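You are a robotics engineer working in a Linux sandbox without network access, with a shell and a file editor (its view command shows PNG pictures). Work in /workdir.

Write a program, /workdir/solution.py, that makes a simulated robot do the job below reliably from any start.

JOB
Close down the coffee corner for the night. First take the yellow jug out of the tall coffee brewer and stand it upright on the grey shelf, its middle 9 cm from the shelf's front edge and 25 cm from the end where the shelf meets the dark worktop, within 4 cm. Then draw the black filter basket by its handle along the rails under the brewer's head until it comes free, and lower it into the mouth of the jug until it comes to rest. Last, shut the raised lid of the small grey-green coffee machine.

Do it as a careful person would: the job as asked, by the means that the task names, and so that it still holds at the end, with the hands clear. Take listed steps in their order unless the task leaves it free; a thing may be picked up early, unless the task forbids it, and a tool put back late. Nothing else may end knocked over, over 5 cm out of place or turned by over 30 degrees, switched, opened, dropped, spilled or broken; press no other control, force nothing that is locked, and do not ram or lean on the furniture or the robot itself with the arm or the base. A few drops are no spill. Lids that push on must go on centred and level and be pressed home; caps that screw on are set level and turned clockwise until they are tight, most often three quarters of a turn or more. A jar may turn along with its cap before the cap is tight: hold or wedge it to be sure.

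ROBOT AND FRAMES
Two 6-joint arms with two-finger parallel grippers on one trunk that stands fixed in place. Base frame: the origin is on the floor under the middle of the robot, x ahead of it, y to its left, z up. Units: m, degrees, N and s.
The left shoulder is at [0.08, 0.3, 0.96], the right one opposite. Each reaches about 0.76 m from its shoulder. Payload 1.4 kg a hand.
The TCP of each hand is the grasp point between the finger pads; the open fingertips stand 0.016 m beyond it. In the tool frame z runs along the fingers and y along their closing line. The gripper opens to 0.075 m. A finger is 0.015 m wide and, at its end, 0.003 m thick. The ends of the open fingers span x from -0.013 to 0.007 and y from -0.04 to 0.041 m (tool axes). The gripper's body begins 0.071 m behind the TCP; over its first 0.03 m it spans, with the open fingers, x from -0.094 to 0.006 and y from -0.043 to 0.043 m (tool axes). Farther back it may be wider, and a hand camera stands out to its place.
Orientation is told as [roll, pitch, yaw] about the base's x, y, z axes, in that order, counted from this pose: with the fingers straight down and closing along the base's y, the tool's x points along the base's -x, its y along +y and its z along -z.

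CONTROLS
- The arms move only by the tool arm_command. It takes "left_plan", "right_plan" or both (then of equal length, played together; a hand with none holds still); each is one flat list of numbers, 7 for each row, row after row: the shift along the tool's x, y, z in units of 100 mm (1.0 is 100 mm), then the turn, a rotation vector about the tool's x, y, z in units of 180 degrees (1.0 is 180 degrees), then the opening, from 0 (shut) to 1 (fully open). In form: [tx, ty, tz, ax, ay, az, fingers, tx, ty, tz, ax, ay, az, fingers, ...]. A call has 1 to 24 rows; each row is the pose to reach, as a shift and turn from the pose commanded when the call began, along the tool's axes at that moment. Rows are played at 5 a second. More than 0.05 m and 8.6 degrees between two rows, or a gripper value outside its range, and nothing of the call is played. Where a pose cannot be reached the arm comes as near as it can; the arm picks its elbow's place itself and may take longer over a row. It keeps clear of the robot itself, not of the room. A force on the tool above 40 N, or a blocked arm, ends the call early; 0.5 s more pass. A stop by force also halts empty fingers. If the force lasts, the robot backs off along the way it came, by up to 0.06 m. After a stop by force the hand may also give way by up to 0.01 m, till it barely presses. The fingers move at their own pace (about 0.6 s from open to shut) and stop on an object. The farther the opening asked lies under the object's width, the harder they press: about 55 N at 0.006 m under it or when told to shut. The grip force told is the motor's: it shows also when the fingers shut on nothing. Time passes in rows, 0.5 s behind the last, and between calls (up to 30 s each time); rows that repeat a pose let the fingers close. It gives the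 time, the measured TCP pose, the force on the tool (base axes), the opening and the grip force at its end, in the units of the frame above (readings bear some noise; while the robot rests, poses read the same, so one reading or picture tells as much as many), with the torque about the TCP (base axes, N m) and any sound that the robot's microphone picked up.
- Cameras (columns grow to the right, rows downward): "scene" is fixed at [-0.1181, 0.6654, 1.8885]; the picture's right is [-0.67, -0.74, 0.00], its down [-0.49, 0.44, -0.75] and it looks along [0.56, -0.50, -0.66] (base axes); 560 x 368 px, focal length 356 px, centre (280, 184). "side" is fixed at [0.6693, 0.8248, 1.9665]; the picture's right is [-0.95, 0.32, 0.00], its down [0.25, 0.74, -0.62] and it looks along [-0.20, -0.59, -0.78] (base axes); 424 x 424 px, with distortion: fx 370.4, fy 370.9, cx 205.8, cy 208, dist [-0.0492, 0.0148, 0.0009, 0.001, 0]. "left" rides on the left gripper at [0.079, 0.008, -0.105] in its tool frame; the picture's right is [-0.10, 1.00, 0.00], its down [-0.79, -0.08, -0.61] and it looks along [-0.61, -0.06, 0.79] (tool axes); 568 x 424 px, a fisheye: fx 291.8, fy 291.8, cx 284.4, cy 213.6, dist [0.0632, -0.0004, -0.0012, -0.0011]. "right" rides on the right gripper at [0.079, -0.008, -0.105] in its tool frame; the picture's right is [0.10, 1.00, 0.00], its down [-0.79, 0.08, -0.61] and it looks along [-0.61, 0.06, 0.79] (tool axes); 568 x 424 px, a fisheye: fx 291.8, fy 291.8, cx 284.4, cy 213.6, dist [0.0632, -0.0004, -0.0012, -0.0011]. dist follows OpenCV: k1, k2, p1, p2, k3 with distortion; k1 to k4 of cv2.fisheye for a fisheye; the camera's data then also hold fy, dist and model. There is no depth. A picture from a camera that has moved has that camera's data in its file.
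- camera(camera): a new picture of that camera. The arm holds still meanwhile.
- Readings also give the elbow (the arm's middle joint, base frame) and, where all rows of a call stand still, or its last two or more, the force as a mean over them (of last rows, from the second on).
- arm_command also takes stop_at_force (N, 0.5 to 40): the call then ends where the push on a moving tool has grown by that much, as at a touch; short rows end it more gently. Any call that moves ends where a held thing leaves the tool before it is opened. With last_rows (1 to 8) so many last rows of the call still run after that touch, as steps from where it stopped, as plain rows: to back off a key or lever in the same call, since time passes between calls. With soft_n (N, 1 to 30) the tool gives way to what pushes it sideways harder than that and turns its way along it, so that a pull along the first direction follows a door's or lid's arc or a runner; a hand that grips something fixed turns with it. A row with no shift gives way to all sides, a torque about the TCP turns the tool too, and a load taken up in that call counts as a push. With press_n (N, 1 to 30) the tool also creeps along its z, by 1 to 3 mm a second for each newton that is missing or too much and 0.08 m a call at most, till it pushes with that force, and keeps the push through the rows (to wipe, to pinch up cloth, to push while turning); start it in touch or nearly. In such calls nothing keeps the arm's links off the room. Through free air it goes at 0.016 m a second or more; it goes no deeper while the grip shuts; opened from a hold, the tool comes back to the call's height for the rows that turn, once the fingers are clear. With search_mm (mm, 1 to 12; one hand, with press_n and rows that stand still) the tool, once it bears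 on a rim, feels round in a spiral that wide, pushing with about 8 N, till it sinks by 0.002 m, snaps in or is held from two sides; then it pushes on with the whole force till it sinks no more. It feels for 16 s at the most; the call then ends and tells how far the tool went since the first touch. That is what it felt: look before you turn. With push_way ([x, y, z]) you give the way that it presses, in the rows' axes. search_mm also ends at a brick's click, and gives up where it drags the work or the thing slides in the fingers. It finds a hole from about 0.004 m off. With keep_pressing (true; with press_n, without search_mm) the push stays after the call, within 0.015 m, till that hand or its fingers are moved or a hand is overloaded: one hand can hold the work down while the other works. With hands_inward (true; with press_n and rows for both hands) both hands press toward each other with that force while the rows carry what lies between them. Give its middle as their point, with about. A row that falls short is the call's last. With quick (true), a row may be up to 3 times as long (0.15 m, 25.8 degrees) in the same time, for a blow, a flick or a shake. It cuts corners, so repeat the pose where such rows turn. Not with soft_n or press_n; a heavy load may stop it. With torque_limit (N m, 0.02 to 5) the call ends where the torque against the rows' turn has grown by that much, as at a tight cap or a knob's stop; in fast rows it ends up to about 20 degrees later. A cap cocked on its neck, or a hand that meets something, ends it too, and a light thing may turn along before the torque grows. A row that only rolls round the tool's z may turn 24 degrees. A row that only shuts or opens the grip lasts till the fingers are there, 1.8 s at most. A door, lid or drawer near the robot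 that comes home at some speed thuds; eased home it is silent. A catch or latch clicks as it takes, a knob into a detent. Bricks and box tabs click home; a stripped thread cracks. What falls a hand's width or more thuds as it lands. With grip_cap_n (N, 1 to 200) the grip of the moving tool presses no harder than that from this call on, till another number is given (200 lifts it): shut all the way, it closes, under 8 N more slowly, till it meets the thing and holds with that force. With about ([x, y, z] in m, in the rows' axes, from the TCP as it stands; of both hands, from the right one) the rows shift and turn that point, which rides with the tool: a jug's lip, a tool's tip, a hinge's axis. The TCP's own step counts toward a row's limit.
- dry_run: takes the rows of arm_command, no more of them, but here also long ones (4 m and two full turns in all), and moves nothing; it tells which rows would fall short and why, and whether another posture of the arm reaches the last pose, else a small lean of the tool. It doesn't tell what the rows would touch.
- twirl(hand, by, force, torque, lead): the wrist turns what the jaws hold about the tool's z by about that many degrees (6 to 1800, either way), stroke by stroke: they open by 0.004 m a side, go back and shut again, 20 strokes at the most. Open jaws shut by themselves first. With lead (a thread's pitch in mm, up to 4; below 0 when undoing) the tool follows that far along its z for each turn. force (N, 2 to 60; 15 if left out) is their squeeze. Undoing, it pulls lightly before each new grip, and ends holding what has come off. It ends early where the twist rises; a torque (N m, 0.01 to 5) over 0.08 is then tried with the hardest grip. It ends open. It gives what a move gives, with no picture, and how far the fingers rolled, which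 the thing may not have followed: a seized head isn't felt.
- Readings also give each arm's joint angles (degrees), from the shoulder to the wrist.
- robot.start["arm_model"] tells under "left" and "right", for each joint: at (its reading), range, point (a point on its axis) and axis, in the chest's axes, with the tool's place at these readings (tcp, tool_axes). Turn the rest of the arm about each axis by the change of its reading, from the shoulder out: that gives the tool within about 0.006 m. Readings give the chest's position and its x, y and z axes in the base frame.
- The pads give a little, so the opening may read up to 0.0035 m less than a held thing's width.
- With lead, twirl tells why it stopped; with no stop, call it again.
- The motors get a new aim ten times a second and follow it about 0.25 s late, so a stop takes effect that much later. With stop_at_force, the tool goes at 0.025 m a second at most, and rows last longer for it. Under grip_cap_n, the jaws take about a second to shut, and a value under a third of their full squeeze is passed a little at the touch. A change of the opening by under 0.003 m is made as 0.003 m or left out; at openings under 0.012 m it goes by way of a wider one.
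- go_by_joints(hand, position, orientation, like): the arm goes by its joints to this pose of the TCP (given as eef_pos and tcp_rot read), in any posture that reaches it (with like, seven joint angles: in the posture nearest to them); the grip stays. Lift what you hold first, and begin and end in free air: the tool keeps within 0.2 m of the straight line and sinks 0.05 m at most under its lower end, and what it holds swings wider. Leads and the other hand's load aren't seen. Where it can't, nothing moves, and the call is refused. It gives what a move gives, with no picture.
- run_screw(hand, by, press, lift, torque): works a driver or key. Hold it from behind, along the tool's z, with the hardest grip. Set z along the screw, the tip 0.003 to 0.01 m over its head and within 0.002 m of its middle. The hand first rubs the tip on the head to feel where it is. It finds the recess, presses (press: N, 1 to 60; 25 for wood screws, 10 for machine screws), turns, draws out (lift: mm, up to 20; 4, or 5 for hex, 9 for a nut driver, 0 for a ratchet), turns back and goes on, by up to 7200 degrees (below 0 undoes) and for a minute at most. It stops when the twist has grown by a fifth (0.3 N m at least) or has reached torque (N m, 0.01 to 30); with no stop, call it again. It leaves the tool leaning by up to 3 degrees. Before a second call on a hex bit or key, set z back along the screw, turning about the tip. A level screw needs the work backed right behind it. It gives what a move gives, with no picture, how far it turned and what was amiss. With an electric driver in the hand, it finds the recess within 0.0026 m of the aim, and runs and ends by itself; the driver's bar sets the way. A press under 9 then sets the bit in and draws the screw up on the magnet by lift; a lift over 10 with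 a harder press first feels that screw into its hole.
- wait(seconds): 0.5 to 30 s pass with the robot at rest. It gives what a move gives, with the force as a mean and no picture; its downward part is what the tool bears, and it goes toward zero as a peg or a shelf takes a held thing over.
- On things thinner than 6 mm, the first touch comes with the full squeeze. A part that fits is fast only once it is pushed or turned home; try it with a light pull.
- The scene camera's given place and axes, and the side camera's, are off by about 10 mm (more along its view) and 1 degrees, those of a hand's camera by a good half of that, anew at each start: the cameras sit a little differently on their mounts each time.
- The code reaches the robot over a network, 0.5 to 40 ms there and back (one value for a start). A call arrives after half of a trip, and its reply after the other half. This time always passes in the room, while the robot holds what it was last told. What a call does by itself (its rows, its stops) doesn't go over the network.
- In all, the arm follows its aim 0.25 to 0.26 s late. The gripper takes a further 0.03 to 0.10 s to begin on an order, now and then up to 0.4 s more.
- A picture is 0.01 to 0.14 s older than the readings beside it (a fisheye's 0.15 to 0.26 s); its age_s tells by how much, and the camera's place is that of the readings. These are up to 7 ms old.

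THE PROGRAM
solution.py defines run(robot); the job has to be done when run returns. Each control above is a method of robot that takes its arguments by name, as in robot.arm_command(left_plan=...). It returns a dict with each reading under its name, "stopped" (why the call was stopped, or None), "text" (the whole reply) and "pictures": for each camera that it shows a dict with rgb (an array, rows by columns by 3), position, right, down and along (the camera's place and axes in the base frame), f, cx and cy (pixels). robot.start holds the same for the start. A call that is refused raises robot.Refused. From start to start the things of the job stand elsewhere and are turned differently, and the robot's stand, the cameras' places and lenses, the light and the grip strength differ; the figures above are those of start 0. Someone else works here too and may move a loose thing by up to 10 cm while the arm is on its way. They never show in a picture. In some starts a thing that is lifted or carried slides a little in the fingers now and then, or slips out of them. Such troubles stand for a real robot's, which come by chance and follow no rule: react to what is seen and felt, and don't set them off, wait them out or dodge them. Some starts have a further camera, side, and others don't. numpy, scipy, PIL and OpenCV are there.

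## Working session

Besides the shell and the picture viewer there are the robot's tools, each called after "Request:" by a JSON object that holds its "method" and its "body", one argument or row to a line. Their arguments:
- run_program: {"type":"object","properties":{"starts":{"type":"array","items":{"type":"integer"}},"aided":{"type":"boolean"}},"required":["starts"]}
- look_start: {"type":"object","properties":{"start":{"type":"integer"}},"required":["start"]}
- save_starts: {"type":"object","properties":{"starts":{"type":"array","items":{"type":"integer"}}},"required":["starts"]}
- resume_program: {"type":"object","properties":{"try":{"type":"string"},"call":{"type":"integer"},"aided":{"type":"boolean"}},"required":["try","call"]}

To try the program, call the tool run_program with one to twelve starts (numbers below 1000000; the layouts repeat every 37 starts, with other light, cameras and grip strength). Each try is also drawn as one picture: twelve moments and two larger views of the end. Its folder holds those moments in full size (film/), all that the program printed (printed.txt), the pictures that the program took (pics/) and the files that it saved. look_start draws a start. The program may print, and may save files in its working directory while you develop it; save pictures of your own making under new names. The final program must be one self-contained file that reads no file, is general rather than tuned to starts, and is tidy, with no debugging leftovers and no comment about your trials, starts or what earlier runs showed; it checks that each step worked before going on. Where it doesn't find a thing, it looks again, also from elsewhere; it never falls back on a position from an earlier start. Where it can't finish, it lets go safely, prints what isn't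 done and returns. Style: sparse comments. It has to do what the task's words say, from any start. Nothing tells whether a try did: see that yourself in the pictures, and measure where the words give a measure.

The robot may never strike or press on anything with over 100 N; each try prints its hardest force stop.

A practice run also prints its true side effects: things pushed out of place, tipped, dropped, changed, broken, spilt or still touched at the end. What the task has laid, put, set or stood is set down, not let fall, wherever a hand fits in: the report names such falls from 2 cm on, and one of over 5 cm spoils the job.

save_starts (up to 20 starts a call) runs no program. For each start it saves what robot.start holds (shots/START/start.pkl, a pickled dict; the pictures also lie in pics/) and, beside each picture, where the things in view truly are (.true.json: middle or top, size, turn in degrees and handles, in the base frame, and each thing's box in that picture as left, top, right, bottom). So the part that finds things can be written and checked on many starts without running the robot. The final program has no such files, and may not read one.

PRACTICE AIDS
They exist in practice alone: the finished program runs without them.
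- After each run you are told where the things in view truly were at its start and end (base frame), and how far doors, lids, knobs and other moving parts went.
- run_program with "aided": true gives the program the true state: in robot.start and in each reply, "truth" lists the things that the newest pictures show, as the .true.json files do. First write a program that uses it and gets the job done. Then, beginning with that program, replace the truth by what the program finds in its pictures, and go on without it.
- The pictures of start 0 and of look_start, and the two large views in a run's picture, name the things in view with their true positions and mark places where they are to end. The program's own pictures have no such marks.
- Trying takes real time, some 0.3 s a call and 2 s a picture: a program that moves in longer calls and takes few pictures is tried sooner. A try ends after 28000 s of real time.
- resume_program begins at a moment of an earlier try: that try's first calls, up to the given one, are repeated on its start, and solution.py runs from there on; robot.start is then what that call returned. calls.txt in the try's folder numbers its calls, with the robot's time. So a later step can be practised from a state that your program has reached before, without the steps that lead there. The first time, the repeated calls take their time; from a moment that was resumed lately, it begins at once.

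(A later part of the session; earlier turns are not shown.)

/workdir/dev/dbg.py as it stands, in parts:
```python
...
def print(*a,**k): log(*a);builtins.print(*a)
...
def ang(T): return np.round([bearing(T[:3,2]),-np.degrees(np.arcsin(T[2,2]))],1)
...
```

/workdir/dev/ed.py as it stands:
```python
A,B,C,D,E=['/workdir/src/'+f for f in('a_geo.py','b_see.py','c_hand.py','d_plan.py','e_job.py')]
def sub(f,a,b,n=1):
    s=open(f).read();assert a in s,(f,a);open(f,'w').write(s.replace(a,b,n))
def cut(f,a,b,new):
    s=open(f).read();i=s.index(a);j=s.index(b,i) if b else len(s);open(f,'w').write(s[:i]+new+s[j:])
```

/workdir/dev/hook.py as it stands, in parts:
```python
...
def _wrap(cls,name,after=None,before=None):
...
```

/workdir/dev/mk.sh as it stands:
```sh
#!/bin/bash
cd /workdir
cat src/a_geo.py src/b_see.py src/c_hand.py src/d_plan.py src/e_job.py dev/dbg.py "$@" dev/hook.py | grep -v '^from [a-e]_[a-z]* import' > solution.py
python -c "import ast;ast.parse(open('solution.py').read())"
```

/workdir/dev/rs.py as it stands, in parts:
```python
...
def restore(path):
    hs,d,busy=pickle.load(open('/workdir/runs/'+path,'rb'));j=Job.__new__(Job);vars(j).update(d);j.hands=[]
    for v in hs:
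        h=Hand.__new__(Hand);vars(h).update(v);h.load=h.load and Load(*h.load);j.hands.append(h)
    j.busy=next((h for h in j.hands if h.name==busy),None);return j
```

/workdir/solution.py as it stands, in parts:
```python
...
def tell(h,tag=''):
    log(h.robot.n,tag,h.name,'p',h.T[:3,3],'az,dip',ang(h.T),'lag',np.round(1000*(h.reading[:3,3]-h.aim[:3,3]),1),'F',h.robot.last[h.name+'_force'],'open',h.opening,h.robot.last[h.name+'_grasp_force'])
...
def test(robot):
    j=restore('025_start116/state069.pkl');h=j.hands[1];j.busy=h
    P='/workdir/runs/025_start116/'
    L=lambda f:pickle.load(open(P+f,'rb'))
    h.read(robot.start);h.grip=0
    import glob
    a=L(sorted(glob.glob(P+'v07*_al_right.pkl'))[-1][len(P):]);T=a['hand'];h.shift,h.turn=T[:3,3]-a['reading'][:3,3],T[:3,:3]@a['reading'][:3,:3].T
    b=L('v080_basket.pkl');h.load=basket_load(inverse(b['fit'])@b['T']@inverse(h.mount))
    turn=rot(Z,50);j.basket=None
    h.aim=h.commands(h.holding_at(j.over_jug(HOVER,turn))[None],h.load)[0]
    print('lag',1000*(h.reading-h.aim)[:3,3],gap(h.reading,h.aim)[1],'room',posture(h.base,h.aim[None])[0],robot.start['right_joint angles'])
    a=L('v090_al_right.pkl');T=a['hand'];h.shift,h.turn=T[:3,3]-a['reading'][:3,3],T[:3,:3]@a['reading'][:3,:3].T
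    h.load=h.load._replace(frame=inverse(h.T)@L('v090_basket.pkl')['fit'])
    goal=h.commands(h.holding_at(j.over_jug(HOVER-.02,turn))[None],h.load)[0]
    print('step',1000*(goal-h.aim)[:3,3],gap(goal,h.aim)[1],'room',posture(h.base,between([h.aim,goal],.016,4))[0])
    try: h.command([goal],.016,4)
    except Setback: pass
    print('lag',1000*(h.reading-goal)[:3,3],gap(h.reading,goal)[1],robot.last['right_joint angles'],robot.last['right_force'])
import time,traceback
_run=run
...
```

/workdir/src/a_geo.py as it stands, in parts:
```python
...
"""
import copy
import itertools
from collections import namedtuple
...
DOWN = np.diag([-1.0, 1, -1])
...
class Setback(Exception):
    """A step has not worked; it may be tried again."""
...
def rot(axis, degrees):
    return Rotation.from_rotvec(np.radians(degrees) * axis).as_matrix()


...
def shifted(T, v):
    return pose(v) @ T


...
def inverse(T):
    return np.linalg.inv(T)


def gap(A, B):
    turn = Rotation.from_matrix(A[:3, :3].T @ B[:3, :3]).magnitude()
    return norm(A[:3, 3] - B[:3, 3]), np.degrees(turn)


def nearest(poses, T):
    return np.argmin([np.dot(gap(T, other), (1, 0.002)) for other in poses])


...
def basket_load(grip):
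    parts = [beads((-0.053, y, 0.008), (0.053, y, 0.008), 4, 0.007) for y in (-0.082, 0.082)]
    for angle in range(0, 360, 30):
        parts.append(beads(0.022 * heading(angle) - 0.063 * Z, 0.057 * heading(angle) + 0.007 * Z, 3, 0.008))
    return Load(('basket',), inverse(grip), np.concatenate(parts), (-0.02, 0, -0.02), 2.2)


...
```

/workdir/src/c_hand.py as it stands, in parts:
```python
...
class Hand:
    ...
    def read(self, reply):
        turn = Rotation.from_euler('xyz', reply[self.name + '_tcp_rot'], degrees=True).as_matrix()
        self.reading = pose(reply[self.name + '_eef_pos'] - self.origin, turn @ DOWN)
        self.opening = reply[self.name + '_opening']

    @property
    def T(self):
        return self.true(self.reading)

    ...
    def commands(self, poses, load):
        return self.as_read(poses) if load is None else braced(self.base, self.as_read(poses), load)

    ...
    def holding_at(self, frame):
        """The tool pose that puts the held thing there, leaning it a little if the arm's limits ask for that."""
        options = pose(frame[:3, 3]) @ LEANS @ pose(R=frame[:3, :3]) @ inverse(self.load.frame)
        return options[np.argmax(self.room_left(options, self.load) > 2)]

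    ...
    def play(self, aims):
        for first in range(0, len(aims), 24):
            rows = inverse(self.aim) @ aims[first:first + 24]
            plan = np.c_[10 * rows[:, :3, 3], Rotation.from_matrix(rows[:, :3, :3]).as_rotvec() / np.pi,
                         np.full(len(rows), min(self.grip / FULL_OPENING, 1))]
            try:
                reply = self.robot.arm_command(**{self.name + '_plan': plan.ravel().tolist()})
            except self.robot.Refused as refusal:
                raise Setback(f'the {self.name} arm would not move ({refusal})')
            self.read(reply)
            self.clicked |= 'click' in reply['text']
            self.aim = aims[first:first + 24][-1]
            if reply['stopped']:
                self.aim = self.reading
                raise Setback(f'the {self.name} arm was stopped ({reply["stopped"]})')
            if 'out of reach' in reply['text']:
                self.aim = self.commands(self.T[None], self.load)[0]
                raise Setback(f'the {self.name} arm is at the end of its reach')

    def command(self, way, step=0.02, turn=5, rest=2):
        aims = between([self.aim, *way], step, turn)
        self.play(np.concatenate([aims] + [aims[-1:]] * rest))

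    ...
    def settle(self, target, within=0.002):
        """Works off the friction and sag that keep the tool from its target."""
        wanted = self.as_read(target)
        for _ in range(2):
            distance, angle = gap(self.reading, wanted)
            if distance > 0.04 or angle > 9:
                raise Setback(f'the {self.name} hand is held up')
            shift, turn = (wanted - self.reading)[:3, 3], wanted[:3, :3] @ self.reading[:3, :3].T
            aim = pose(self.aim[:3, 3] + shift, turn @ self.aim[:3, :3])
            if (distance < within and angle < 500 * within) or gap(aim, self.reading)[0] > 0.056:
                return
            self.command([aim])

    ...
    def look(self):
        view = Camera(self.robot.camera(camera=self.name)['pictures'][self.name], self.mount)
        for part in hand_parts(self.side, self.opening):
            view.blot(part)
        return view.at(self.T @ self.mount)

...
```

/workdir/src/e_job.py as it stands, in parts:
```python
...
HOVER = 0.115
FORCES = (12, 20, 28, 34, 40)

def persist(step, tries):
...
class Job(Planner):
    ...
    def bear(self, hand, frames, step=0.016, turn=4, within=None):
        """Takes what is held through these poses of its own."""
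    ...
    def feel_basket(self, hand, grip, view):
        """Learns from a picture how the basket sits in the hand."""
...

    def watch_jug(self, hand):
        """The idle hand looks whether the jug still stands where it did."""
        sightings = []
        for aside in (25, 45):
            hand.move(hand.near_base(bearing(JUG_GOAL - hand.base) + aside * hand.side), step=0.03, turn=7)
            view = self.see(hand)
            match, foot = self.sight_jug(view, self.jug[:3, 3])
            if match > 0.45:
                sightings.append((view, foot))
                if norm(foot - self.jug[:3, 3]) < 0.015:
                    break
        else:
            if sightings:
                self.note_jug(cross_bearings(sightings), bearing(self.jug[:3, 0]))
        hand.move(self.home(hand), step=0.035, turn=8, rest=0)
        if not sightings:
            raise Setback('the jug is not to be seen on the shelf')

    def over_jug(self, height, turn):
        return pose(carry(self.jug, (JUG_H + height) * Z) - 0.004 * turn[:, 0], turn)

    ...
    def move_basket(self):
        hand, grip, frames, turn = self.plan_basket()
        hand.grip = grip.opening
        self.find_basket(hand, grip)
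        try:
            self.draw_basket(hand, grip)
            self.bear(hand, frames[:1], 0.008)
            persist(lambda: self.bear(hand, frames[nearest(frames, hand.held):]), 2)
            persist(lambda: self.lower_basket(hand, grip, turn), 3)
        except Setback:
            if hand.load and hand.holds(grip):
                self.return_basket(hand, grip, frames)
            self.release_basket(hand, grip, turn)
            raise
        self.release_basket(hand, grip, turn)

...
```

```bash
cd /workdir && grep -n -B4 -A6 "blocked" runs/017_start55/log.txt runs/017_start71/log.txt | cut -c1-230 | head -70; ls runs/025_start116 | grep -v "^v0" | head -30; cat runs/025_start116/calls.txt | head -3
```

```text
runs/017_start55/log.txt-147-105 err [2.2 0.3 8.5] 1.7 left p [ 0.083 -0.594  0.317] az,dip [-20.1  -7.5] lag [2.2 0.3 8.5] F [3.7, -1.6, 2.0] open 0.0139 0.6
runs/017_start55/log.txt-148-F 12 False [2. 1. 8.] [-20.  -6.]
runs/017_start55/log.txt-149-F 20 False [2. 1. 8.] [-20.  -6.]
runs/017_start55/log.txt-150-F 28 False [2. 1. 8.] [-20.  -6.]
runs/017_start55/log.txt:151:  STOP 109 stopped in row 13 (left hand): the arm was blocked (hand on something outside); the commanded pose is now the measured one
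runs/017_start55/log.txt-152-  SOUND 109 ['heard: click']
runs/017_start55/log.txt-153-110 err [ 4.5 -1.1  1.7] 0.5 left p [ 0.086 -0.596  0.31 ] az,dip [-19.8  -6.1] lag [ 4.5 -1.1  1.7] F [0.9, -0.9, 1.1] open 0.0139 0.3
runs/017_start55/log.txt-154-F 34 True [ 5. -1.  2.] [-20.  -6.]
runs/017_start55/log.txt-155-111 err [ 7.9 -4.1 -7.7] 3.7 left p [-0.01  -0.562  0.332] az,dip [-19.9  -2.5] lag [ 7.9 -4.1 -7.7] F [2.6, -0.4, 2.0] open 0.0139 0.0
runs/017_start55/log.txt-156-112 align left 0.56 shift [0.4 4.9 2.9] turn [ 0.2 -1.  -0.7]
runs/017_start55/log.txt-157-112   lid 0 expected 0
--
runs/017_start71/log.txt-118-82 grip 0.000 left p [ 0.024 -0.71   0.152] az,dip [-37.1   0.1] lag [-2.1  1.4  3.3] F [-1.8, 2.7, 0.1] open 0.015 56.1
runs/017_start71/log.txt-119-83   fit jug 0.52 [ 0.07  -0.806  0.027] yaw 114.8 tilt 1.1 toward -173 | was [ 0.062 -0.806  0.028] | truth [ 0.063 -0.808  0.028] yaw 114.0 tilt 0
runs/017_start71/log.txt-120-84 err [  0.5   1.4 -11.7] 1.9 left p [ 0.022 -0.707  0.161] az,dip [-38.5   2.7] lag [  1.4   1.3 -43.6] F [0.2, -0.2, -5.9] open 0.015 55.9
runs/017_start71/log.txt-121-85 trim left p [ 0.021 -0.709  0.162] az,dip [-39.   3.] lag [  1.    1.  -53.9] F [-1.0, 0.0, -5.8] open 0.015 56.3
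runs/017_start71/log.txt:122:  STOP 86 stopped in row 3 (left hand): the arm was blocked; the commanded pose is now the measured one
runs/017_start71/log.txt-123-87 err [ -0.4  -0.2 -10.7] 2.2 left p [ 0.021 -0.709  0.162] az,dip [-39.1   3.2] lag [  0.5  -0.3 -42.6] F [1.6, -2.5, -3.3] open 0.0147 56.5
runs/017_start71/log.txt-124--- set_down t 150.4
runs/017_start71/log.txt-125-88 err [-1.9  0.8  5.1] 1.4 left p [ 0.019 -0.708  0.158] az,dip [-39.1   2.3] lag [ -1.5   1.4 -26.6] F [-0.2, -0.3, -0.2] open 0.0147 56.3
runs/017_start71/log.txt-126-89 err [-1.5  0.5  1.3] 0.6 left p [ 0.02  -0.708  0.155] az,dip [-39.2   1.5] lag [-1.5  0.5  1.3] F [-1.3, 0.6, 0.4] open 0.0147 56.2
runs/017_start71/log.txt-127--- let_go t 154.3
runs/017_start71/log.txt-128-90 grip 0.050 left p [ 0.02  -0.708  0.155] az,dip [-39.1   1.4] lag [-1.5  0.4  1.4] F [-2.0, 2.6, 0.7] open 0.0499 0.1
runs/017_start71/log.txt-129-91 err [ 1.7 -0.7 -1.4] 0.2 left p [-0.041 -0.658  0.155] az,dip [-39.    1.6] lag [ 1.7 -0.7 -1.4] F [1.9, -2.0, 0.7] open 0.0499 0.0
runs/017_start71/log.txt:130:  !! move_jug the left arm was stopped (stopped in row 3 (left hand): the arm was blocked; the commanded pose is now the measured one)
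runs/017_start71/log.txt:131:  !! move_jug the left arm was stopped (stopped in row 3 (left hand): the arm was blocked; the commanded pose is now the measured one)
runs/017_start71/log.txt:132:Trying again, as the left arm was stopped (stopped in row 3 (left hand): the arm was blocked; the commanded pose is now the measured one).
runs/017_start71/log.txt-133--- park t 158.1
runs/017_start71/log.txt-134-92 err [-1.1  0.8 -3.9] 0.3 left p [-0.142 -0.152  0.246] az,dip [27.9 49.9] lag [-1.1  0.8 -3.9] F [-0.4, -2.2, -3.5] open 0.0499 0.1
runs/017_start71/log.txt-135-93 err [-3.2 -2.  -4.2] 1.3 right p [-0.071 -0.875  0.264] az,dip [20.  42.9] lag [-3.2 -2.  -4.2] F [-1.7, 0.8, -3.6] open 0.0749 0.1
runs/017_start71/log.txt-136-94 align right 0.61 shift [-12.5   3.    0.8] turn [ 0.7  1.  -4.3]
runs/017_start71/log.txt-137-94   fit jug 0.7 [ 0.051 -0.807  0.028] yaw -0.0 tilt 0.0 toward 75 | was [ 0.064 -0.801  0.028] | truth [ 0.052 -0.807  0.028] yaw 112.0 tilt 0
runs/017_start71/log.txt-138-95 err [-2.7  1.1 -2.9] 1.0 right p [-0.071 -0.736  0.265] az,dip [-19.8  42.9] lag [-2.7  1.1 -2.9] F [-1.3, -4.0, -4.7] open 0.0749 0.0
calls.txt
film
film.png
log.txt
pics
printed.txt
solution.py
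state008.pkl
state015.pkl
state038.pkl
state042.pkl
state065.pkl
state069.pkl
state123.pkl
1 4.0 s arm_command
2 6.5 s arm_command
3 6.5 s camera
```

```bash
cd /workdir && cat > dev/p6.py <<'EOF'
def test(robot):
    j=restore('025_start116/state069.pkl');h=j.hands[1];j.busy=h
    P='/workdir/runs/025_start116/'
    L=lambda f:pickle.load(open(P+f,'rb'))
    h.read(robot.start);h.grip=0
    import glob
    a=L(sorted(glob.glob(P+'v07*_al_right.pkl'))[-1][len(P):]);T=a['hand'];h.shift,h.turn=T[:3,3]-a['reading'][:3,3],T[:3,:3]@a['reading'][:3,:3].T
    b=L('v080_basket.pkl');h.load=basket_load(inverse(b['fit'])@b['T']@inverse(h.mount))
    turn=rot(Z,50);j.basket=None
    h.aim=h.commands(h.holding_at(j.over_jug(HOVER,turn))[None],h.load)[0]
    a=L('v090_al_right.pkl');T=a['hand'];h.shift,h.turn=T[:3,3]-a['reading'][:3,3],T[:3,:3]@a['reading'][:3,:3].T
    h.load=h.load._replace(frame=inverse(h.T)@L('v090_basket.pkl')['fit'])
    def show(tag,goal): print(tag,'lag',np.round(1000*(h.reading-goal)[:3,3],1),round(gap(h.reading,goal)[1],1),'z',round(h.T[2,3],4),ang(h.T),robot.last['right_joint angles'],robot.last['right_force'])
    for up in (-.02,0,.02,.04,.06):
        goal=h.commands(h.holding_at(j.over_jug(HOVER+up,turn))[None],h.load)[0]
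        try: h.command(way=[goal],step=.016,turn=4);show(up,goal)
        except Setback:
            show('stop',goal);print(robot.last['text'][:900]);break
    h.read(robot.wait(seconds=1));show('wait',goal)
    h.read(robot.wait(seconds=1));show('wait',goal)
    e=Rotation.from_matrix(goal[:3,:3]@DOWN.T).as_euler('xyz',degrees=True)
    try:
        r=robot.go_by_joints(hand='right',position=(goal[:3,3]+h.origin).tolist(),orientation=e.tolist(),like=list(robot.last['right_joint angles']))
        h.read(r);show('gbj',goal);print(r['text'][:300])
    except robot.Refused as x: print('refused',x)
    h.aim=goal
    try: h.command(way=[shifted(goal,-.02*Z)]);show('down',shifted(goal,-.02*Z))
    except Setback: show('stop',goal)
EOF
dev/mk.sh dev/p6.py
```

```text
(no output)
```

Request:
{"method": "resume_program", "body": {
  "try": "025_start116",
  "call": 90
}}

```text
start 116: the program ran to its end; ended at 172 s after 9 calls; force stops 0; side effects: filter basket is still touched; picture: runs/029_start116/film.png
truly, at the start (base frame, m): yellow coffee jug middle [0.547, -0.206, 1.023], turned 23.0 degrees; coffee shelf top [0.55, 0.2, 0.9], turned -90.0 degrees; mesh filter basket middle [0.524, -0.235, 1.273], turned -90.0 degrees; coffee pad machine lid middle [0.637, -0.018, 1.251], turned to 60.0 degrees (shut 0.0, open 95.0); filter coffee brewer cord middle [0.525, -0.353, 0.922]; filter coffee brewer plug middle [0.51, -0.375, 1.0], turned -180.0 degrees; steel airpot middle [0.684, 0.166, 1.052], turned -152.0 degrees; kitchen roll middle [0.765, 0.3, 1.027], turned -90.0 degrees; coffee pad machine brew button middle [0.516, -0.018, 1.1], slid to -0.0 (shut 0.0, open 0.004); coffee pad machine middle [0.647, -0.018, 1.035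], turned -90.0 degrees
truly, at the end (base frame, m): yellow coffee jug middle [0.536, 0.34, 0.995], turned 102.0 degrees; coffee shelf top [0.55, 0.2, 0.9], turned -90.0 degrees; mesh filter basket middle [0.515, 0.286, 1.192], turned -39.0 degrees; coffee pad machine lid middle [0.637, -0.018, 1.251], turned to 60.0 degrees (shut 0.0, open 95.0); steel airpot lid middle [0.715, 0.163, 1.23], turned to -0.0 degrees (shut 0.0, open 105.0); steel airpot pump button middle [0.715, 0.163, 1.288], slid to -0.0 (shut 0.0, open 0.032); steel airpot middle [0.684, 0.166, 1.052], turned -152.0 degrees; coffee pad machine middle [0.647, -0.018, 1.035], turned -90.0 degrees; kitchen roll middle [0.765, 0.3, 1.027], turned -90.0 degrees; pad machine water tank middle [0.742, -0.018, 1.038], turned -90.0 degrees
truly, parts that move: coffee pad machine lid turns from 0 (shut) to 95 (open) degrees: 60 at the start, 60 to 60 on the way, 60 at the end; coffee pad machine brew button slides from 0 (shut) to 4 (open) mm: -0 at the start, -0 to -0 on the way, -0 at the end; steel airpot lid turns from 0 (shut) to 105 (open) degrees: -0 at the start, -0 to -0 on the way, -0 at the end; steel airpot pump button slides from 0 (shut) to 32 (open) mm: -0 at the start, -0 to -0 on the way, -0 at the end
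-0.02 lag [  5.    8.  -38.3] 6.1 z 0.2716 [50.4 -4.5] [54.0, 31.4, 0.0, 68.4, -19.2, 92.6, -3.5] [4.3, 6.1, 0.8]
0 lag [  4.    6.4 -33.3] 4.8 z 0.2966 [50.3 -5.8] [54.0, 31.2, 0.0, 64.2, -16.1, 92.6, -3.5] [-0.9, -1.0, -0.6]
0.02 lag [  1.4   1.9 -21.7] 3.8 z 0.328 [50.3 -6.9] [54.0, 31.2, 0.0, 58.1, -10.9, 92.5, -3.5] [-3.8, -4.7, 0.3]
0.04 lag [  0.9   1.4 -20.3] 3.6 z 0.3492 [50.2 -7. ] [54.0, 32.7, 0.0, 50.7, -5.3, 92.5, -3.5] [-4.2, -4.9, 0.6]
0.06 lag [  1.6   2.9 -19.9] 3.5 z 0.3692 [50.3 -7.1] [54.0, 36.5, 0.0, 39.7, 2.0, 92.5, -3.5] [-4.4, -5.9, -0.8]
wait lag [  1.6   2.9 -19.8] 3.5 z 0.3693 [50.3 -7.1] [54.0, 36.5, 0.0, 39.7, 2.0, 92.5, -3.5] [-3.9, -5.5, 1.0]
wait lag [  1.6   2.9 -19.8] 3.5 z 0.3693 [50.3 -7.1] [54.0, 36.5, 0.0, 39.6, 2.0, 92.5, -3.5] [-4.6, -5.1, -0.1]
gbj lag [  1.6   2.9 -19.8] 3.5 z 0.3693 [50.3 -7.1] [54.0, 36.5, 0.0, 39.6, 2.0, 92.5, -3.5] [-3.9, -4.6, -0.2]
time_s: 170.6
left_eef_pos: [0.2949, 0.4116, 1.1454]
left_tcp_rot: [-5.5, -35.4, 32.4]
left_force: [1.4, 1.3, 2.1]
left_ft_torque: [-0.03, 0.04, -0.01]
left_opening: 0.0751
left_grasp_force: 0.0
left_joint angles: [-27.9, -14.7, 0.0, 81.8, 77.2, 87.1, 3.7]
left_elbow: [0.019, 0.2777, 1.2149]
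right_e
down lag [  8.4  11.8 -47.4] 7.0 z 0.3217 [50.5 -3.6] [54.0, 35.3, 0.0, 49.6, -3.3, 92.5, -3.5] [4.5, 8.2, 2.2]
```

```bash
cd /workdir && cp dev/p6.py dev/p7.py && python - <<'EOF'
s=open('dev/p7.py').read()
i=s.index('    for up in')
s=s[:i]+'''    goal=h.commands(h.holding_at(j.over_jug(HOVER-.02,turn))[None],h.load)[0]
    print(robot.start['text'][:200],robot.start['right_ft_torque'],robot.start['right_opening'])
    show('start',goal)
    h.read(robot.wait(seconds=1));show('wait',goal)
    h.read(robot.wait(seconds=1));show('wait',goal)
'''
open('dev/p7.py','w').write(s)
EOF
dev/mk.sh dev/p7.py
```

```text
(no output)
```

Request:
{"method": "resume_program", "body": {
  "try": "025_start116",
  "call": 91
}}

```text
start 116: the program ran to its end; ended at 165 s after 2 calls; force stops 0; side effects: filter basket is still touched; picture: runs/030_start116/film.png
truly, at the start (base frame, m): yellow coffee jug middle [0.547, -0.206, 1.023], turned 23.0 degrees; coffee shelf top [0.55, 0.2, 0.9], turned -90.0 degrees; mesh filter basket middle [0.524, -0.235, 1.273], turned -90.0 degrees; coffee pad machine lid middle [0.637, -0.018, 1.251], turned to 60.0 degrees (shut 0.0, open 95.0); filter coffee brewer cord middle [0.525, -0.353, 0.922]; filter coffee brewer plug middle [0.51, -0.375, 1.0], turned -180.0 degrees; steel airpot middle [0.684, 0.166, 1.052], turned -152.0 degrees; kitchen roll middle [0.765, 0.3, 1.027], turned -90.0 degrees; coffee pad machine brew button middle [0.516, -0.018, 1.1], slid to -0.0 (shut 0.0, open 0.004); coffee pad machine middle [0.647, -0.018, 1.035], turned -90.0 degrees
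truly, at the end (base frame, m): yellow coffee jug middle [0.536, 0.34, 0.995], turned 102.0 degrees; coffee shelf top [0.55, 0.2, 0.9], turned -90.0 degrees; mesh filter basket middle [0.515, 0.284, 1.146], turned -39.0 degrees; coffee pad machine lid middle [0.637, -0.018, 1.251], turned to 60.0 degrees (shut 0.0, open 95.0); steel airpot lid middle [0.715, 0.163, 1.23], turned to -0.0 degrees (shut 0.0, open 105.0); steel airpot pump button middle [0.715, 0.163, 1.288], slid to -0.0 (shut 0.0, open 0.032); steel airpot middle [0.684, 0.166, 1.052], turned -152.0 degrees; coffee pad machine middle [0.647, -0.018, 1.035], turned -90.0 degrees; kitchen roll middle [0.765, 0.3, 1.027], turned -90.0 degrees; pad machine water tank middle [0.742, -0.018, 1.038], turned -90.0 degrees
truly, parts that move: coffee pad machine lid turns from 0 (shut) to 95 (open) degrees: 60 at the start, 60 to 60 on the way, 60 at the end; coffee pad machine brew button slides from 0 (shut) to 4 (open) mm: -0 at the start, -0 to -0 on the way, -0 at the end; steel airpot lid turns from 0 (shut) to 105 (open) degrees: -0 at the start, -0 to -0 on the way, -0 at the end; steel airpot pump button slides from 0 (shut) to 32 (open) mm: -0 at the start, -0 to -0 on the way, -0 at the end
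time_s: 162.0
left_eef_pos: [0.2949, 0.4117, 1.1457]
left_tcp_rot: [-5.5, -35.5, 32.4]
left_force: [0.9, 1.2, 3.3]
left_mean force: [1.12, 1.6, 2.84]
left_ft_torque: [-0.02, 0.05, -0.09]
left_opening: [-0.18, 0.13, 0.0] 0.0215
start lag [  3.2   2.2 -21.1] 17.3 z 0.2725 [50.2 -5.1] [54.0, 31.3, 0.0, 68.9, -20.1, 92.6, -3.4] [3.8, 4.8, 0.7]
wait lag [  3.2   2.1 -21.1] 17.2 z 0.2725 [50.3 -5.1] [54.0, 31.3, 0.0, 68.9, -20.1, 92.6, -3.4] [3.9, 5.0, 0.3]
wait lag [  3.2   2.1 -21. ] 17.2 z 0.2726 [50.3 -5.1] [54.0, 31.3, 0.0, 68.9, -20.1, 92.6, -3.4] [4.2, 4.9, 0.7]
```

```bash
cd /workdir && python - <<'EOF'
import sys;sys.path.insert(0,'dev')
from ed import *
sub(C,"""        self.opening = reply[self.name + '_opening']
""","""        self.opening, self.joints = reply[self.name + '_opening'], reply[self.name + '_joint angles']
""")
cut(C,"            if reply['stopped']:","    def command(","""            trouble = reply['stopped'] or 'out of reach' in reply['text'] and 'at the end of its reach'
            if trouble:
                only_sagged = self.load and 'blocked;' in trouble and gap(self.reading, self.aim)[0] < 0.075
                self.renew_aim()
                if not only_sagged:
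                    raise Setback(f'the {self.name} arm came to a halt ({trouble})')

    def renew_aim(self):
        \"\"\"Rows count from the commanded pose, which a stop changes; so a known one is commanded outright.\"\"\"
        self.aim = self.commands(self.T[None], self.load)[0]
        turn = Rotation.from_matrix(self.aim[:3, :3] @ DOWN).as_euler('xyz', degrees=True)
        with contextlib.suppress(self.robot.Refused):
            self.read(self.robot.go_by_joints(hand=self.name, position=(self.aim[:3, 3] + self.origin).tolist(),
                                              orientation=turn.tolist(), like=list(self.joints)))

""")
sub(C,"[0] > 0.056:","[0] > 0.048:")
sub(A,"import copy\n","import contextlib\nimport copy\n")
sub(E,"""    def watch_jug(self, hand):""","""    def carry_basket(self, hand, grip, frames):
        \"\"\"Halts short of the jug, as a basket that has drooped in the fingers would brush its rim.\"\"\"
        way = frames[nearest(frames, hand.held):]
        self.bear(hand, way[:-5] or way[:1])
        self.feel_basket(hand, grip, hand.look())
        self.bear(hand, way[-5:])

    def watch_jug(self, hand):""")
sub(E,"persist(lambda: self.bear(hand, frames[nearest(frames, hand.held):]), 2)","persist(lambda: self.carry_basket(hand, grip, frames), 2)")
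EOF
sed -n 50,85p src/c_hand.py; grep -rhn "held thing left\|left the tool" runs/*/log.txt | head -5 | cut -c1-300
```

```text
        options = pose(frame[:3, 3]) @ LEANS @ pose(R=frame[:3, :3]) @ inverse(self.load.frame)
        return options[np.argmax(self.room_left(options, self.load) > 2)]

    def balls(self, poses, opening):
        """The fingers, and the rest of the arm, as balls."""
        joints = posture(self.base + self.shift, poses)[1]
        return placed(poses, finger_balls(opening)), np.concatenate([placed(poses, palm_balls(opening)), arm_balls(joints)], 1)

    def play(self, aims):
        for first in range(0, len(aims), 24):
            rows = inverse(self.aim) @ aims[first:first + 24]
            plan = np.c_[10 * rows[:, :3, 3], Rotation.from_matrix(rows[:, :3, :3]).as_rotvec() / np.pi,
                         np.full(len(rows), min(self.grip / FULL_OPENING, 1))]
            try:
                reply = self.robot.arm_command(**{self.name + '_plan': plan.ravel().tolist()})
            except self.robot.Refused as refusal:
                raise Setback(f'the {self.name} arm would not move ({refusal})')
            self.read(reply)
            self.clicked |= 'click' in reply['text']
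            self.aim = aims[first:first + 24][-1]
            trouble = reply['stopped'] or 'out of reach' in reply['text'] and 'at the end of its reach'
            if trouble:
                only_sagged = self.load and 'blocked;' in trouble and gap(self.reading, self.aim)[0] < 0.075
                self.renew_aim()
                if not only_sagged:
                    raise Setback(f'the {self.name} arm came to a halt ({trouble})')

    def renew_aim(self):
        """Rows count from the commanded pose, which a stop changes; so a known one is commanded outright."""
        self.aim = self.commands(self.T[None], self.load)[0]
        turn = Rotation.from_matrix(self.aim[:3, :3] @ DOWN).as_euler('xyz', degrees=True)
        with contextlib.suppress(self.robot.Refused):
            self.read(self.robot.go_by_joints(hand=self.name, position=(self.aim[:3, 3] + self.origin).tolist(),
                                              orientation=turn.tolist(), like=list(self.joints)))

    def command(self, way, step=0.02, turn=5, rest=2):
50:  STOP 29 stopped in row 7 (right hand): the held thing left the tool; the commanded pose is now the measured one
54:  !! move_jug the right arm was stopped (stopped in row 7 (right hand): the held thing left the tool; the commanded pose is now the measured one)
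55:  !! move_jug the right arm was stopped (stopped in row 7 (right hand): the held thing left the tool; the commanded pose is now the measured one)
56:Trying again, as the right arm was stopped (stopped in row 7 (right hand): the held thing left the tool; the commanded pose is now the measured one).
```

```bash
cd /workdir && cat >> dev/hook.py <<'EOF'
_wrap(Hand,'renew_aim',lambda h,r:tell(h,'renewed '+str(h.robot.last.get('stopped'))))
EOF
dev/mk.sh && sed -i 's/\[0\] > 0.048:/[0] > 0.07:/' solution.py && grep -c "> 0.07:" solution.py
```

```text
1
```

Request:
{"method": "run_program", "body": {
  "starts": [118,55,116]
}}

```text
start 118: the program ran to its end; ended at 236 s after 124 calls; force stops 0; side effects: none; picture: runs/031_start118/film.png
truly, at the start (base frame, m): yellow coffee jug middle [0.56, -0.249, 1.023], turned 15.0 degrees; coffee shelf top [0.55, 0.2, 0.9], turned -90.0 degrees; mesh filter basket middle [0.524, -0.235, 1.273], turned -90.0 degrees; coffee pad machine lid middle [0.637, -0.018, 1.251], turned to 60.0 degrees (shut 0.0, open 95.0); filter coffee brewer plug middle [0.51, -0.375, 1.0], turned -180.0 degrees; steel airpot middle [0.684, 0.166, 1.052], turned -152.0 degrees; kitchen roll middle [0.765, 0.3, 1.027], turned -90.0 degrees; coffee pad machine brew button middle [0.516, -0.018, 1.1], slid to -0.0 (shut 0.0, open 0.004); coffee pad machine middle [0.647, -0.018, 1.035], turned -90.0 degrees
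truly, at the end (base frame, m): yellow coffee jug middle [0.521, 0.319, 0.995], turned 97.0 degrees; mesh filter basket middle [0.492, 0.263, 1.059], turned -47.0 degrees; coffee pad machine lid middle [0.594, -0.018, 1.193], turned to -0.0 degrees (shut 0.0, open 95.0); filter coffee brewer plug middle [0.51, -0.375, 1.0], turned -180.0 degrees; filter coffee brewer brew button middle [0.464, -0.297, 1.392], slid to -0.0 (shut 0.0, open 0.004); filter coffee brewer cord middle [0.525, -0.353, 0.922]
truly, parts that move: coffee pad machine lid turns from 0 (shut) to 95 (open) degrees: 60 at the start, -0 to 60 on the way, -0 at the end; coffee pad machine brew button slides from 0 (shut) to 4 (open) mm: -0 at the start, -0 to -0 on the way, -0 at the end; steel airpot lid turns from 0 (shut) to 105 (open) degrees: -0 at the start, -0 to -0 on the way, -0 at the end; filter coffee brewer brew button slides from 0 (shut) to 4 (open) mm: -0 at the start, -0 to -0 on the way, -0 at the end; filter coffee brewer tank lid turns from 0 (shut) to 100 (open) degrees: -0 at the start, -0 to -0 on the way, -0 at the end; steel airpot pump button slides from 0 (shut) to 32 (open) mm: -0 at the start, -0 to -0 on the way, -0 at the end
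SURVEY [ 0.094 -0.825] 18 
PLAN right rim az,dip [-12.  20.] roll 0.0 G [0.038 0.049 0.184] -> yaw 88
SURVEY [ 0.053 -0.798] 92 
PLAN left loop az,dip [-28.5   0. ] roll 0.0 G [ 0.106 -0.005  0.125] -> yaw 98
  STOP 55 stopped in row 3 (left hand): the arm was blocked; the commanded pose is now the measured one
SURVEY [ 0.087 -0.275] 99 
PLAN right handle az,dip [0. 0.] roll 0.0 G [-0.119  0.    -0.002] -> yaw 40
SURVEY [ 0.085 -0.278] 99 
F 28 True [-1. -2.  3.] [15. -6.]

start 55: the program ran to its end; ended at 222 s after 113 calls; force stops 0; side effects: none; picture: runs/031_start55/film.png
truly, at the start (base frame, m): yellow coffee jug middle [0.599, -0.176, 1.023], turned 59.0 degrees; coffee shelf top [0.55, 0.25, 0.9], turned -90.0 degrees; mesh filter basket middle [0.524, -0.185, 1.273], turned -90.0 degrees; coffee pad machine lid middle [0.637, 0.032, 1.251], turned to 60.0 degrees (shut 0.0, open 95.0); filter coffee brewer plug middle [0.51, -0.325, 1.0], turned -180.0 degrees; steel airpot middle [0.684, 0.216, 1.052], turned -152.0 degrees; coffee pad machine middle [0.647, 0.032, 1.035], turned -90.0 degrees; kitchen roll middle [0.765, 0.35, 1.027], turned -90.0 degrees
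truly, at the end (base frame, m): yellow coffee jug middle [0.529, 0.384, 0.995], turned 62.0 degrees; mesh filter basket middle [0.491, 0.32, 1.069], turned -32.0 degrees; coffee pad machine lid middle [0.595, 0.031, 1.193], turned to -0.0 degrees (shut 0.0, open 95.0); filter coffee brewer plug middle [0.51, -0.325, 1.0], turned -180.0 degrees; filter coffee brewer brew button middle [0.464, -0.247, 1.392], slid to -0.0 (shut 0.0, open 0.004); filter coffee brewer cord middle [0.525, -0.303, 0.922]
truly, parts that move: coffee pad machine lid turns from 0 (shut) to 95 (open) degrees: 60 at the start, -0 to 60 on the way, -0 at the end; steel airpot lid turns from 0 (shut) to 105 (open) degrees: -0 at the start, -0 to -0 on the way, -0 at the end; coffee pad machine brew button slides from 0 (shut) to 4 (open) mm: -0 at the start, -0 to -0 on the way, -0 at the end; filter coffee brewer brew button slides from 0 (shut) to 4 (open) mm: -0 at the start, -0 to -0 on the way, -0 at the end; filter coffee brewer tank lid turns from 0 (shut) to 100 (open) degrees: -0 at the start, -0 to -0 on the way, -0 at the end; steel airpot pump button slides from 0 (shut) to 32 (open) mm: -0 at the start, -0 to -0 on the way, -0 at the end; coffee drawers top drawer slides from 0 (shut) to 390 (open) mm: 0 at the start, 0 to 0 on the way, 0 at the end
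SURVEY [ 0.143 -0.817] 58 
PLAN right rim az,dip [-1.5 15. ] roll 0.0 G [-0.049 -0.038  0.187] -> yaw 75
SURVEY [ 0.063 -0.802] 74 
PLAN left loop az,dip [-6.5  0. ] roll 0.0 G [ 0.11  -0.006  0.125] -> yaw 74
SURVEY [ 0.079 -0.259] 62 
PLAN left handle az,dip [-60.   0.] roll 1.0 G [-0.123  0.     0.   ] -> yaw 60
SURVEY [ 0.076 -0.26 ] 62 
  STOP 108 stopped in row 13 (left hand): the arm was blocked (hand on something outside); the commanded pose is now the measured one
F 34 True [ 3. -0.  2.] [-20.  -6.]

start 116: the program ran to its end; ended at 229 s after 120 calls; force stops 0; side effects: none; picture: runs/031_start116/film.png
truly, at the start (base frame, m): yellow coffee jug middle [0.547, -0.206, 1.023], turned 23.0 degrees; coffee shelf top [0.55, 0.2, 0.9], turned -90.0 degrees; mesh filter basket middle [0.524, -0.235, 1.273], turned -90.0 degrees; coffee pad machine lid middle [0.637, -0.018, 1.251], turned to 60.0 degrees (shut 0.0, open 95.0); filter coffee brewer cord middle [0.525, -0.353, 0.922]; filter coffee brewer plug middle [0.51, -0.375, 1.0], turned -180.0 degrees; steel airpot middle [0.684, 0.166, 1.052], turned -152.0 degrees; kitchen roll middle [0.765, 0.3, 1.027], turned -90.0 degrees; coffee pad machine brew button middle [0.516, -0.018, 1.1], slid to -0.0 (shut 0.0, open 0.004); coffee pad machine middle [0.647, -0.018, 1.035], turned -90.0 degrees
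truly, at the end (base frame, m): yellow coffee jug middle [0.535, 0.341, 0.995], turned 109.0 degrees; coffee shelf top [0.55, 0.2, 0.9], turned -90.0 degrees; mesh filter basket middle [0.506, 0.285, 1.069], turned -49.0 degrees; coffee pad machine lid middle [0.594, -0.018, 1.193], turned to -0.0 degrees (shut 0.0, open 95.0); filter coffee brewer plug middle [0.51, -0.375, 1.0], turned -180.0 degrees; filter coffee brewer brew button middle [0.464, -0.297, 1.392], slid to -0.0 (shut 0.0, open 0.004); filter coffee brewer cord middle [0.525, -0.353, 0.922]
truly, parts that move: coffee pad machine lid turns from 0 (shut) to 95 (open) degrees: 60 at the start, -0 to 60 on the way, -0 at the end; coffee pad machine brew button slides from 0 (shut) to 4 (open) mm: -0 at the start, -0 to -0 on the way, -0 at the end; filter coffee brewer brew button slides from 0 (shut) to 4 (open) mm: -0 at the start, -0 to -0 on the way, -0 at the end; filter coffee brewer tank lid turns from 0 (shut) to 100 (open) degrees: -0 at the start, -0 to -0 on the way, -0 at the end; steel airpot lid turns from 0 (shut) to 105 (open) degrees: -0 at the start, -0 to -0 on the way, -0 at the end; steel airpot pump button slides from 0 (shut) to 32 (open) mm: -0 at the start, -0 to -0 on the way, -0 at the end; coffee drawers top drawer slides from 0 (shut) to 390 (open) mm: 0 at the start, 0 to 0 on the way, 0 at the end
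SURVEY [ 0.082 -0.786] 26 
PLAN right rim az,dip [-14.5  20. ] roll 0.0 G [0.046 0.042 0.184] -> yaw 96
SURVEY [ 0.065 -0.79 ] 101 
PLAN left loop az,dip [-29.5   0. ] roll 0.0 G [ 0.105 -0.005  0.125] -> yaw 107
SURVEY [ 0.104 -0.255] 108 
PLAN right handle az,dip [ 0. -5.] roll 0.0 G [-0.119  0.    -0.002] -> yaw 40
SURVEY [ 0.104 -0.255] 108 
F 20 True [ 2. -1.  3.] [15. -6.]
```

```bash
cd /workdir && grep -n -B3 -A9 "STOP" runs/031_start118/log.txt runs/031_start55/log.txt | cut -d- -f2- | cut -c1-200; grep -n -A22 "draw_basket" runs/031_start116/log.txt | tail -12 | cut -c1-200;  grep -n -A22 "lower_basket" runs/031_start116/log.txt | cut -c1-200
```

```text
88-52 grip 0.000 left p [ 0.057 -0.691  0.153] az,dip [-28.4   0.3] lag [-1.5  0.9  3.7] F [-3.0, 3.1, -0.4] open 0.0151 50.7
89-53   fit jug 0.64 [ 0.056 -0.794  0.032] yaw 91.7 tilt 1.2 toward -75 | was [ 0.053 -0.797  0.028] | 
90-54 err [ 1.1  0.9 -9.4] 1.5 left p [ 0.055 -0.691  0.157] az,dip [-28.2   0.9] lag [  2.7   0.8 -39.7] F [0.5, -0.8, -3.3] open 0.0151 51.2
runs/031_start118/log.txt:91:  STOP 55 stopped in row 3 (left hand): the arm was blocked; the commanded pose is now the measured one
92-56 renewed None left p [ 0.055 -0.692  0.157] az,dip [-28.    1.3] lag [  1.2   0.8 -28.6] F [-1.0, 1.6, -4.7] open 0.0151 50.7
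93-56 trim left p [ 0.055 -0.692  0.157] az,dip [-28.    1.3] lag [  1.2   0.8 -28.6] F [-1.0, 1.6, -4.7] open 0.0151 50.7
94-57 trim left p [ 0.055 -0.692  0.158] az,dip [-28.3   1.3] lag [  2.6   1.3 -37.6] F [1.2, -1.4, -3.5] open 0.0151 50.9
95-58   fit jug 0.67 [ 0.052 -0.794  0.038] yaw 91.8 tilt 2.4 toward -48 | was [ 0.052 -0.794  0.036] | 
96-59 err [ -0.5  -2.1 -14. ] 3.1 left p [-0.04  -0.65   0.163] az,dip [-28.7   1.8] lag [  0.8  -1.7 -39.4] F [1.4, -4.3, -3.1] open 0.0151 51.1
97-60   fit jug 0.73 [-0.061 -0.747  0.033] yaw 85.4 tilt 5.3 toward -47 | was [-0.044 -0.751  0.042] | 
98-62 err [-1.9  0.7 -9. ] 2.3 left p [ 0.064 -0.194  0.151] az,dip [-21.4  -1.9] lag [ -2.3  -0.1 -22. ] F [-1.3, -1.9, -2.4] open 0.0151 50.9
99-63   fit jug 0.78 [ 0.058 -0.303  0.027] yaw 91.9 tilt 2.9 toward 38 | was [ 0.06  -0.302  0.029] | 
100-64 err [  0.8   2.5 -12. ] 3.0 left p [ 0.082 -0.156  0.13 ] az,dip [-14.6  -1.3] lag [  0.3   1.9 -26.5] F [2.4, 2.5, -3.9] open 0.0151 50.8
-
166-F 12 False [ 2. -0.  8.] [-20.  -6.]
167-F 20 False [ 2. -0.  8.] [-20.  -6.]
168-F 28 False [1. 1. 8.] [-20.  -6.]
runs/031_start55/log.txt:169:  STOP 108 stopped in row 13 (left hand): the arm was blocked (hand on something outside); the commanded pose is now the measured one
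170-  SOUND 108 ['heard: click']
171-109 renewed None left p [ 0.084 -0.595  0.312] az,dip [-18.8 -13.6] lag [0.1 0.7 0.9] F [-0.8, 0.6, -1.6] open 0.0139 0.1
172-110 err [ 2.6 -0.5  2.3] 1.4 left p [ 0.084 -0.595  0.31 ] az,dip [-19.7  -7.3] lag [ 2.6 -0.5  2.3] F [0.5, -0.7, -0.7] open 0.0139 0.2
173-F 34 True [ 3. -0.  2.] [-20.  -6.]
174-111 err [ 1.6 -1.1  2.5] 0.6 left p [-0.018 -0.559  0.343] az,dip [-19.6  -7.6] lag [ 1.6 -1.1  2.5] F [2.4, -1.5, 1.5] open 0.0139 0.1
175-112 align left 0.61 shift [-0.1  4.8  2.6] turn [ 0.1 -1.2 -0.5]
176-112   lid 0 expected 0
177--- park t 217.5
178-113 err [ 0.4 -0.1 -0.7] 0.3 left p [-0.172 -0.181  0.249] az,dip [34.3 49.8] lag [ 0.4 -0.1 -0.7] F [-0.4, -1.6, -4.1] open 0.0139 0.1
135-84 trim right p [-0.143 -0.807  0.401] az,dip [ 1.1 -3.8] lag [  2.5   1.9 -14.5] F [0.9, 0.8, -3.8] open 0.0215 51.3
136-85 err [-0.4 -0.5 -3.2] 1.6 right p [-0.144 -0.807  0.358] az,dip [ 1.3 -3.1] lag [  2.3   1.2 -11.9] F [0.1, -0.9, 0.5] open 0.0215 50.9
137-87 err [-1.5 -3.3  2. ] 0.8 right p [-0.087 -0.422  0.317] az,dip [20.8 -3.8] lag [  0.4  -0.2 -14. ] F [-2.3, -5.5, -4.0] open 0.0215 50.8
138-88   fit basket 0.7 [ 0.025 -0.38   0.315] yaw 20.3 tilt 0.9 toward 85 | was [ 0.025 -0.38   0.316] | 
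139-89 err [-3.7 -4.3  5.2] 0.5 right p [ 0.005 -0.331  0.311] az,dip [37.  -3.9] lag [ -0.2   1.1 -18.8] F [-5.6, -11.1, -8.9] open 0.0215 50.8
140--- lower_basket t 160.5
141-90 err [ -0.1   3.3 -13.5] 2.5 right p [ 0.01  -0.331  0.292] az,dip [40.5 -1.9] lag [  3.3   8.6 -37.9] F [3.7, 6.0, 0.6] open 0.0215 50.8
142--- watch_jug t 161.7
143-91 err [ 1.3  0.7 -0.1] 0.5 left p [-0.154 -0.151  0.25 ] az,dip [27.  49.8] lag [ 1.3  0.7 -0.1] F [-0.7, -0.5, -2.0] open 0.0748 0.0
144-92 align left 0.67 shift [-4.6  9.4  4.6] turn [ 5.6 -1.3 -1.6]
145-92   fit jug 0.73 [ 0.103 -0.254 -0.001] yaw -0.0 tilt 0.0 toward 18 | was [ 0.084 -0.257  0.   ] | 
146-92   fit jug 0.78 [ 0.104 -0.255 -0.001] yaw 110.4 tilt 0.1 toward -58 | was [ 0.104 -0.255  0.   ] | 
140:-- lower_basket t 160.5
141-90 err [ -0.1   3.3 -13.5] 2.5 right p [ 0.01  -0.331  0.292] az,dip [40.5 -1.9] lag [  3.3   8.6 -37.9] F [3.7, 6.0, 0.6] open 0.0215 50.8
142--- watch_jug t 161.7
143-91 err [ 1.3  0.7 -0.1] 0.5 left p [-0.154 -0.151  0.25 ] az,dip [27.  49.8] lag [ 1.3  0.7 -0.1] F [-0.7, -0.5, -2.0] open 0.0748 0.0
144-92 align left 0.67 shift [-4.6  9.4  4.6] turn [ 5.6 -1.3 -1.6]
145-92   fit jug 0.73 [ 0.103 -0.254 -0.001] yaw -0.0 tilt 0.0 toward 18 | was [ 0.084 -0.257  0.   ] | 
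146-92   fit jug 0.78 [ 0.104 -0.255 -0.001] yaw 110.4 tilt 0.1 toward -58 | was [ 0.104 -0.255  0.   ] | 
147-93 err [0.6 0.7 0.2] 0.4 left p [-0.155 -0.151  0.25 ] az,dip [27.5 50.4] lag [0.6 0.7 0.2] F [1.0, 3.0, 5.1] open 0.0748 0.2
148-94 align right 0.75 shift [ 17.7   1.7 -26. ] turn [-1.6  4.4 -0.5]
149-94   fit basket 0.79 [ 0.101 -0.253  0.276] yaw 39.8 tilt 6.0 toward 73 | was [ 0.101 -0.253  0.276] | 
150-95 err [ -0.3   1.9 -12.2] 2.8 right p [ 0.01  -0.333  0.273] az,dip [40.8 -1.8] lag [  3.1   6.7 -36.8] F [5.1, 8.4, 1.6] open 0.0215 50.7
151-96 trim right p [ 0.011 -0.334  0.285] az,dip [40.4 -4.4] lag [  4.    7.6 -37.3] F [3.8, 7.3, 0.6] open 0.0215 50.5
152-97 err [ 0.2  1.2 -9.2] 2.1 right p [ 0.01  -0.334  0.236] az,dip [40.6 -2.2] lag [  2.8   4.7 -33.9] F [3.5, 6.0, 0.0] open 0.0215 51.1
153-98   fit basket 0.68 [ 0.101 -0.256  0.232] yaw 40.1 tilt 2.1 toward 53 | was [ 0.101 -0.256  0.232] | 
154-98   fit jug 0.58 [ 0.104 -0.252  0.002] yaw 108.0 tilt 0.1 toward 19 | was [ 0.104 -0.255  0.   ] | 
155-99 err [-1.  -0.8 -0.9] 1.4 right p [ 0.009 -0.333  0.229] az,dip [40.7 -2.9] lag [  1.4   2.3 -25.7] F [2.3, 4.5, 0.2] open 0.0215 51.1
156--- set_down t 171.2
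157-100 err [-1.9 -1.4 13.7] 0.4 right p [ 0.009 -0.333  0.198] az,dip [40.6 -4.5] lag [ -0.3   0.3 -11. ] F [-0.1, -0.9, 2.0] open 0.0215 50.9
158-101 err [-1.5 -1.6 11.6] 1.2 right p [ 0.009 -0.334  0.196] az,dip [40.5 -5.2] lag [-1.5 -1.6 11.6] F [-1.0, -0.8, 1.8] open 0.0215 50.8
159--- let_go t 176.1
160-102 grip 0.048 right p [ 0.009 -0.334  0.196] az,dip [40.5 -5.2] lag [-1.5 -1.6 11.5] F [-1.0, -0.6, 1.3] open 0.0476 0.1
161-103 err [ 3.2  2.6 -7.5] 1.2 right p [-0.03  -0.366  0.183] az,dip [40.8 -4.1] lag [ 3.2  2.6 -7.5] F [3.2, 4.2, -0.5] open 0.0476 0.1
162--- park t 179.8
```

```bash
cd /workdir && sed -i 's/\[0\] > 0.048:/[0] > 0.045:/' src/c_hand.py && for d in runs/0[1-3]*; do f=$(grep -h "^F [0-9]* True" $d/log.txt 2>/dev/null | head -1 | awk '{print $2}'); [ -n "$f" ] && echo "$f ${d#runs/}"; done | sort -n | awk '{a[$1]=a[$1]" "$2} END{for(k in a) print k":"a[k]}' | sed 's/_start/:/g' | sort -n; grep -l "has not latched" runs/*/log.txt
```

```text
9: 015:18
12: 015:0 015:21 016:10 017:64 018:38 018:39 018:41 018:52 018:65 018:66 019:91 019:99 022:18 025:113 025:120 025:122
20: 016:26 017:58 017:71 018:73 019:87 025:111 025:112 031:116
21: 015:16
27: 015:3
28: 016:12 017:37 017:45 018:67 019:100 019:107 019:94 019:96 025:114 025:115 025:117 025:118 025:119 025:121 031:118
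30: 015:9
34: 017:55 031:55
```

```bash
cd /workdir && sed -i 's/FORCES = (12, 20, 28, 34, 40)/FORCES = (12, 20, 28, 34, 40, 46)/' src/e_job.py && dev/mk.sh
```

```text
(no output)
```

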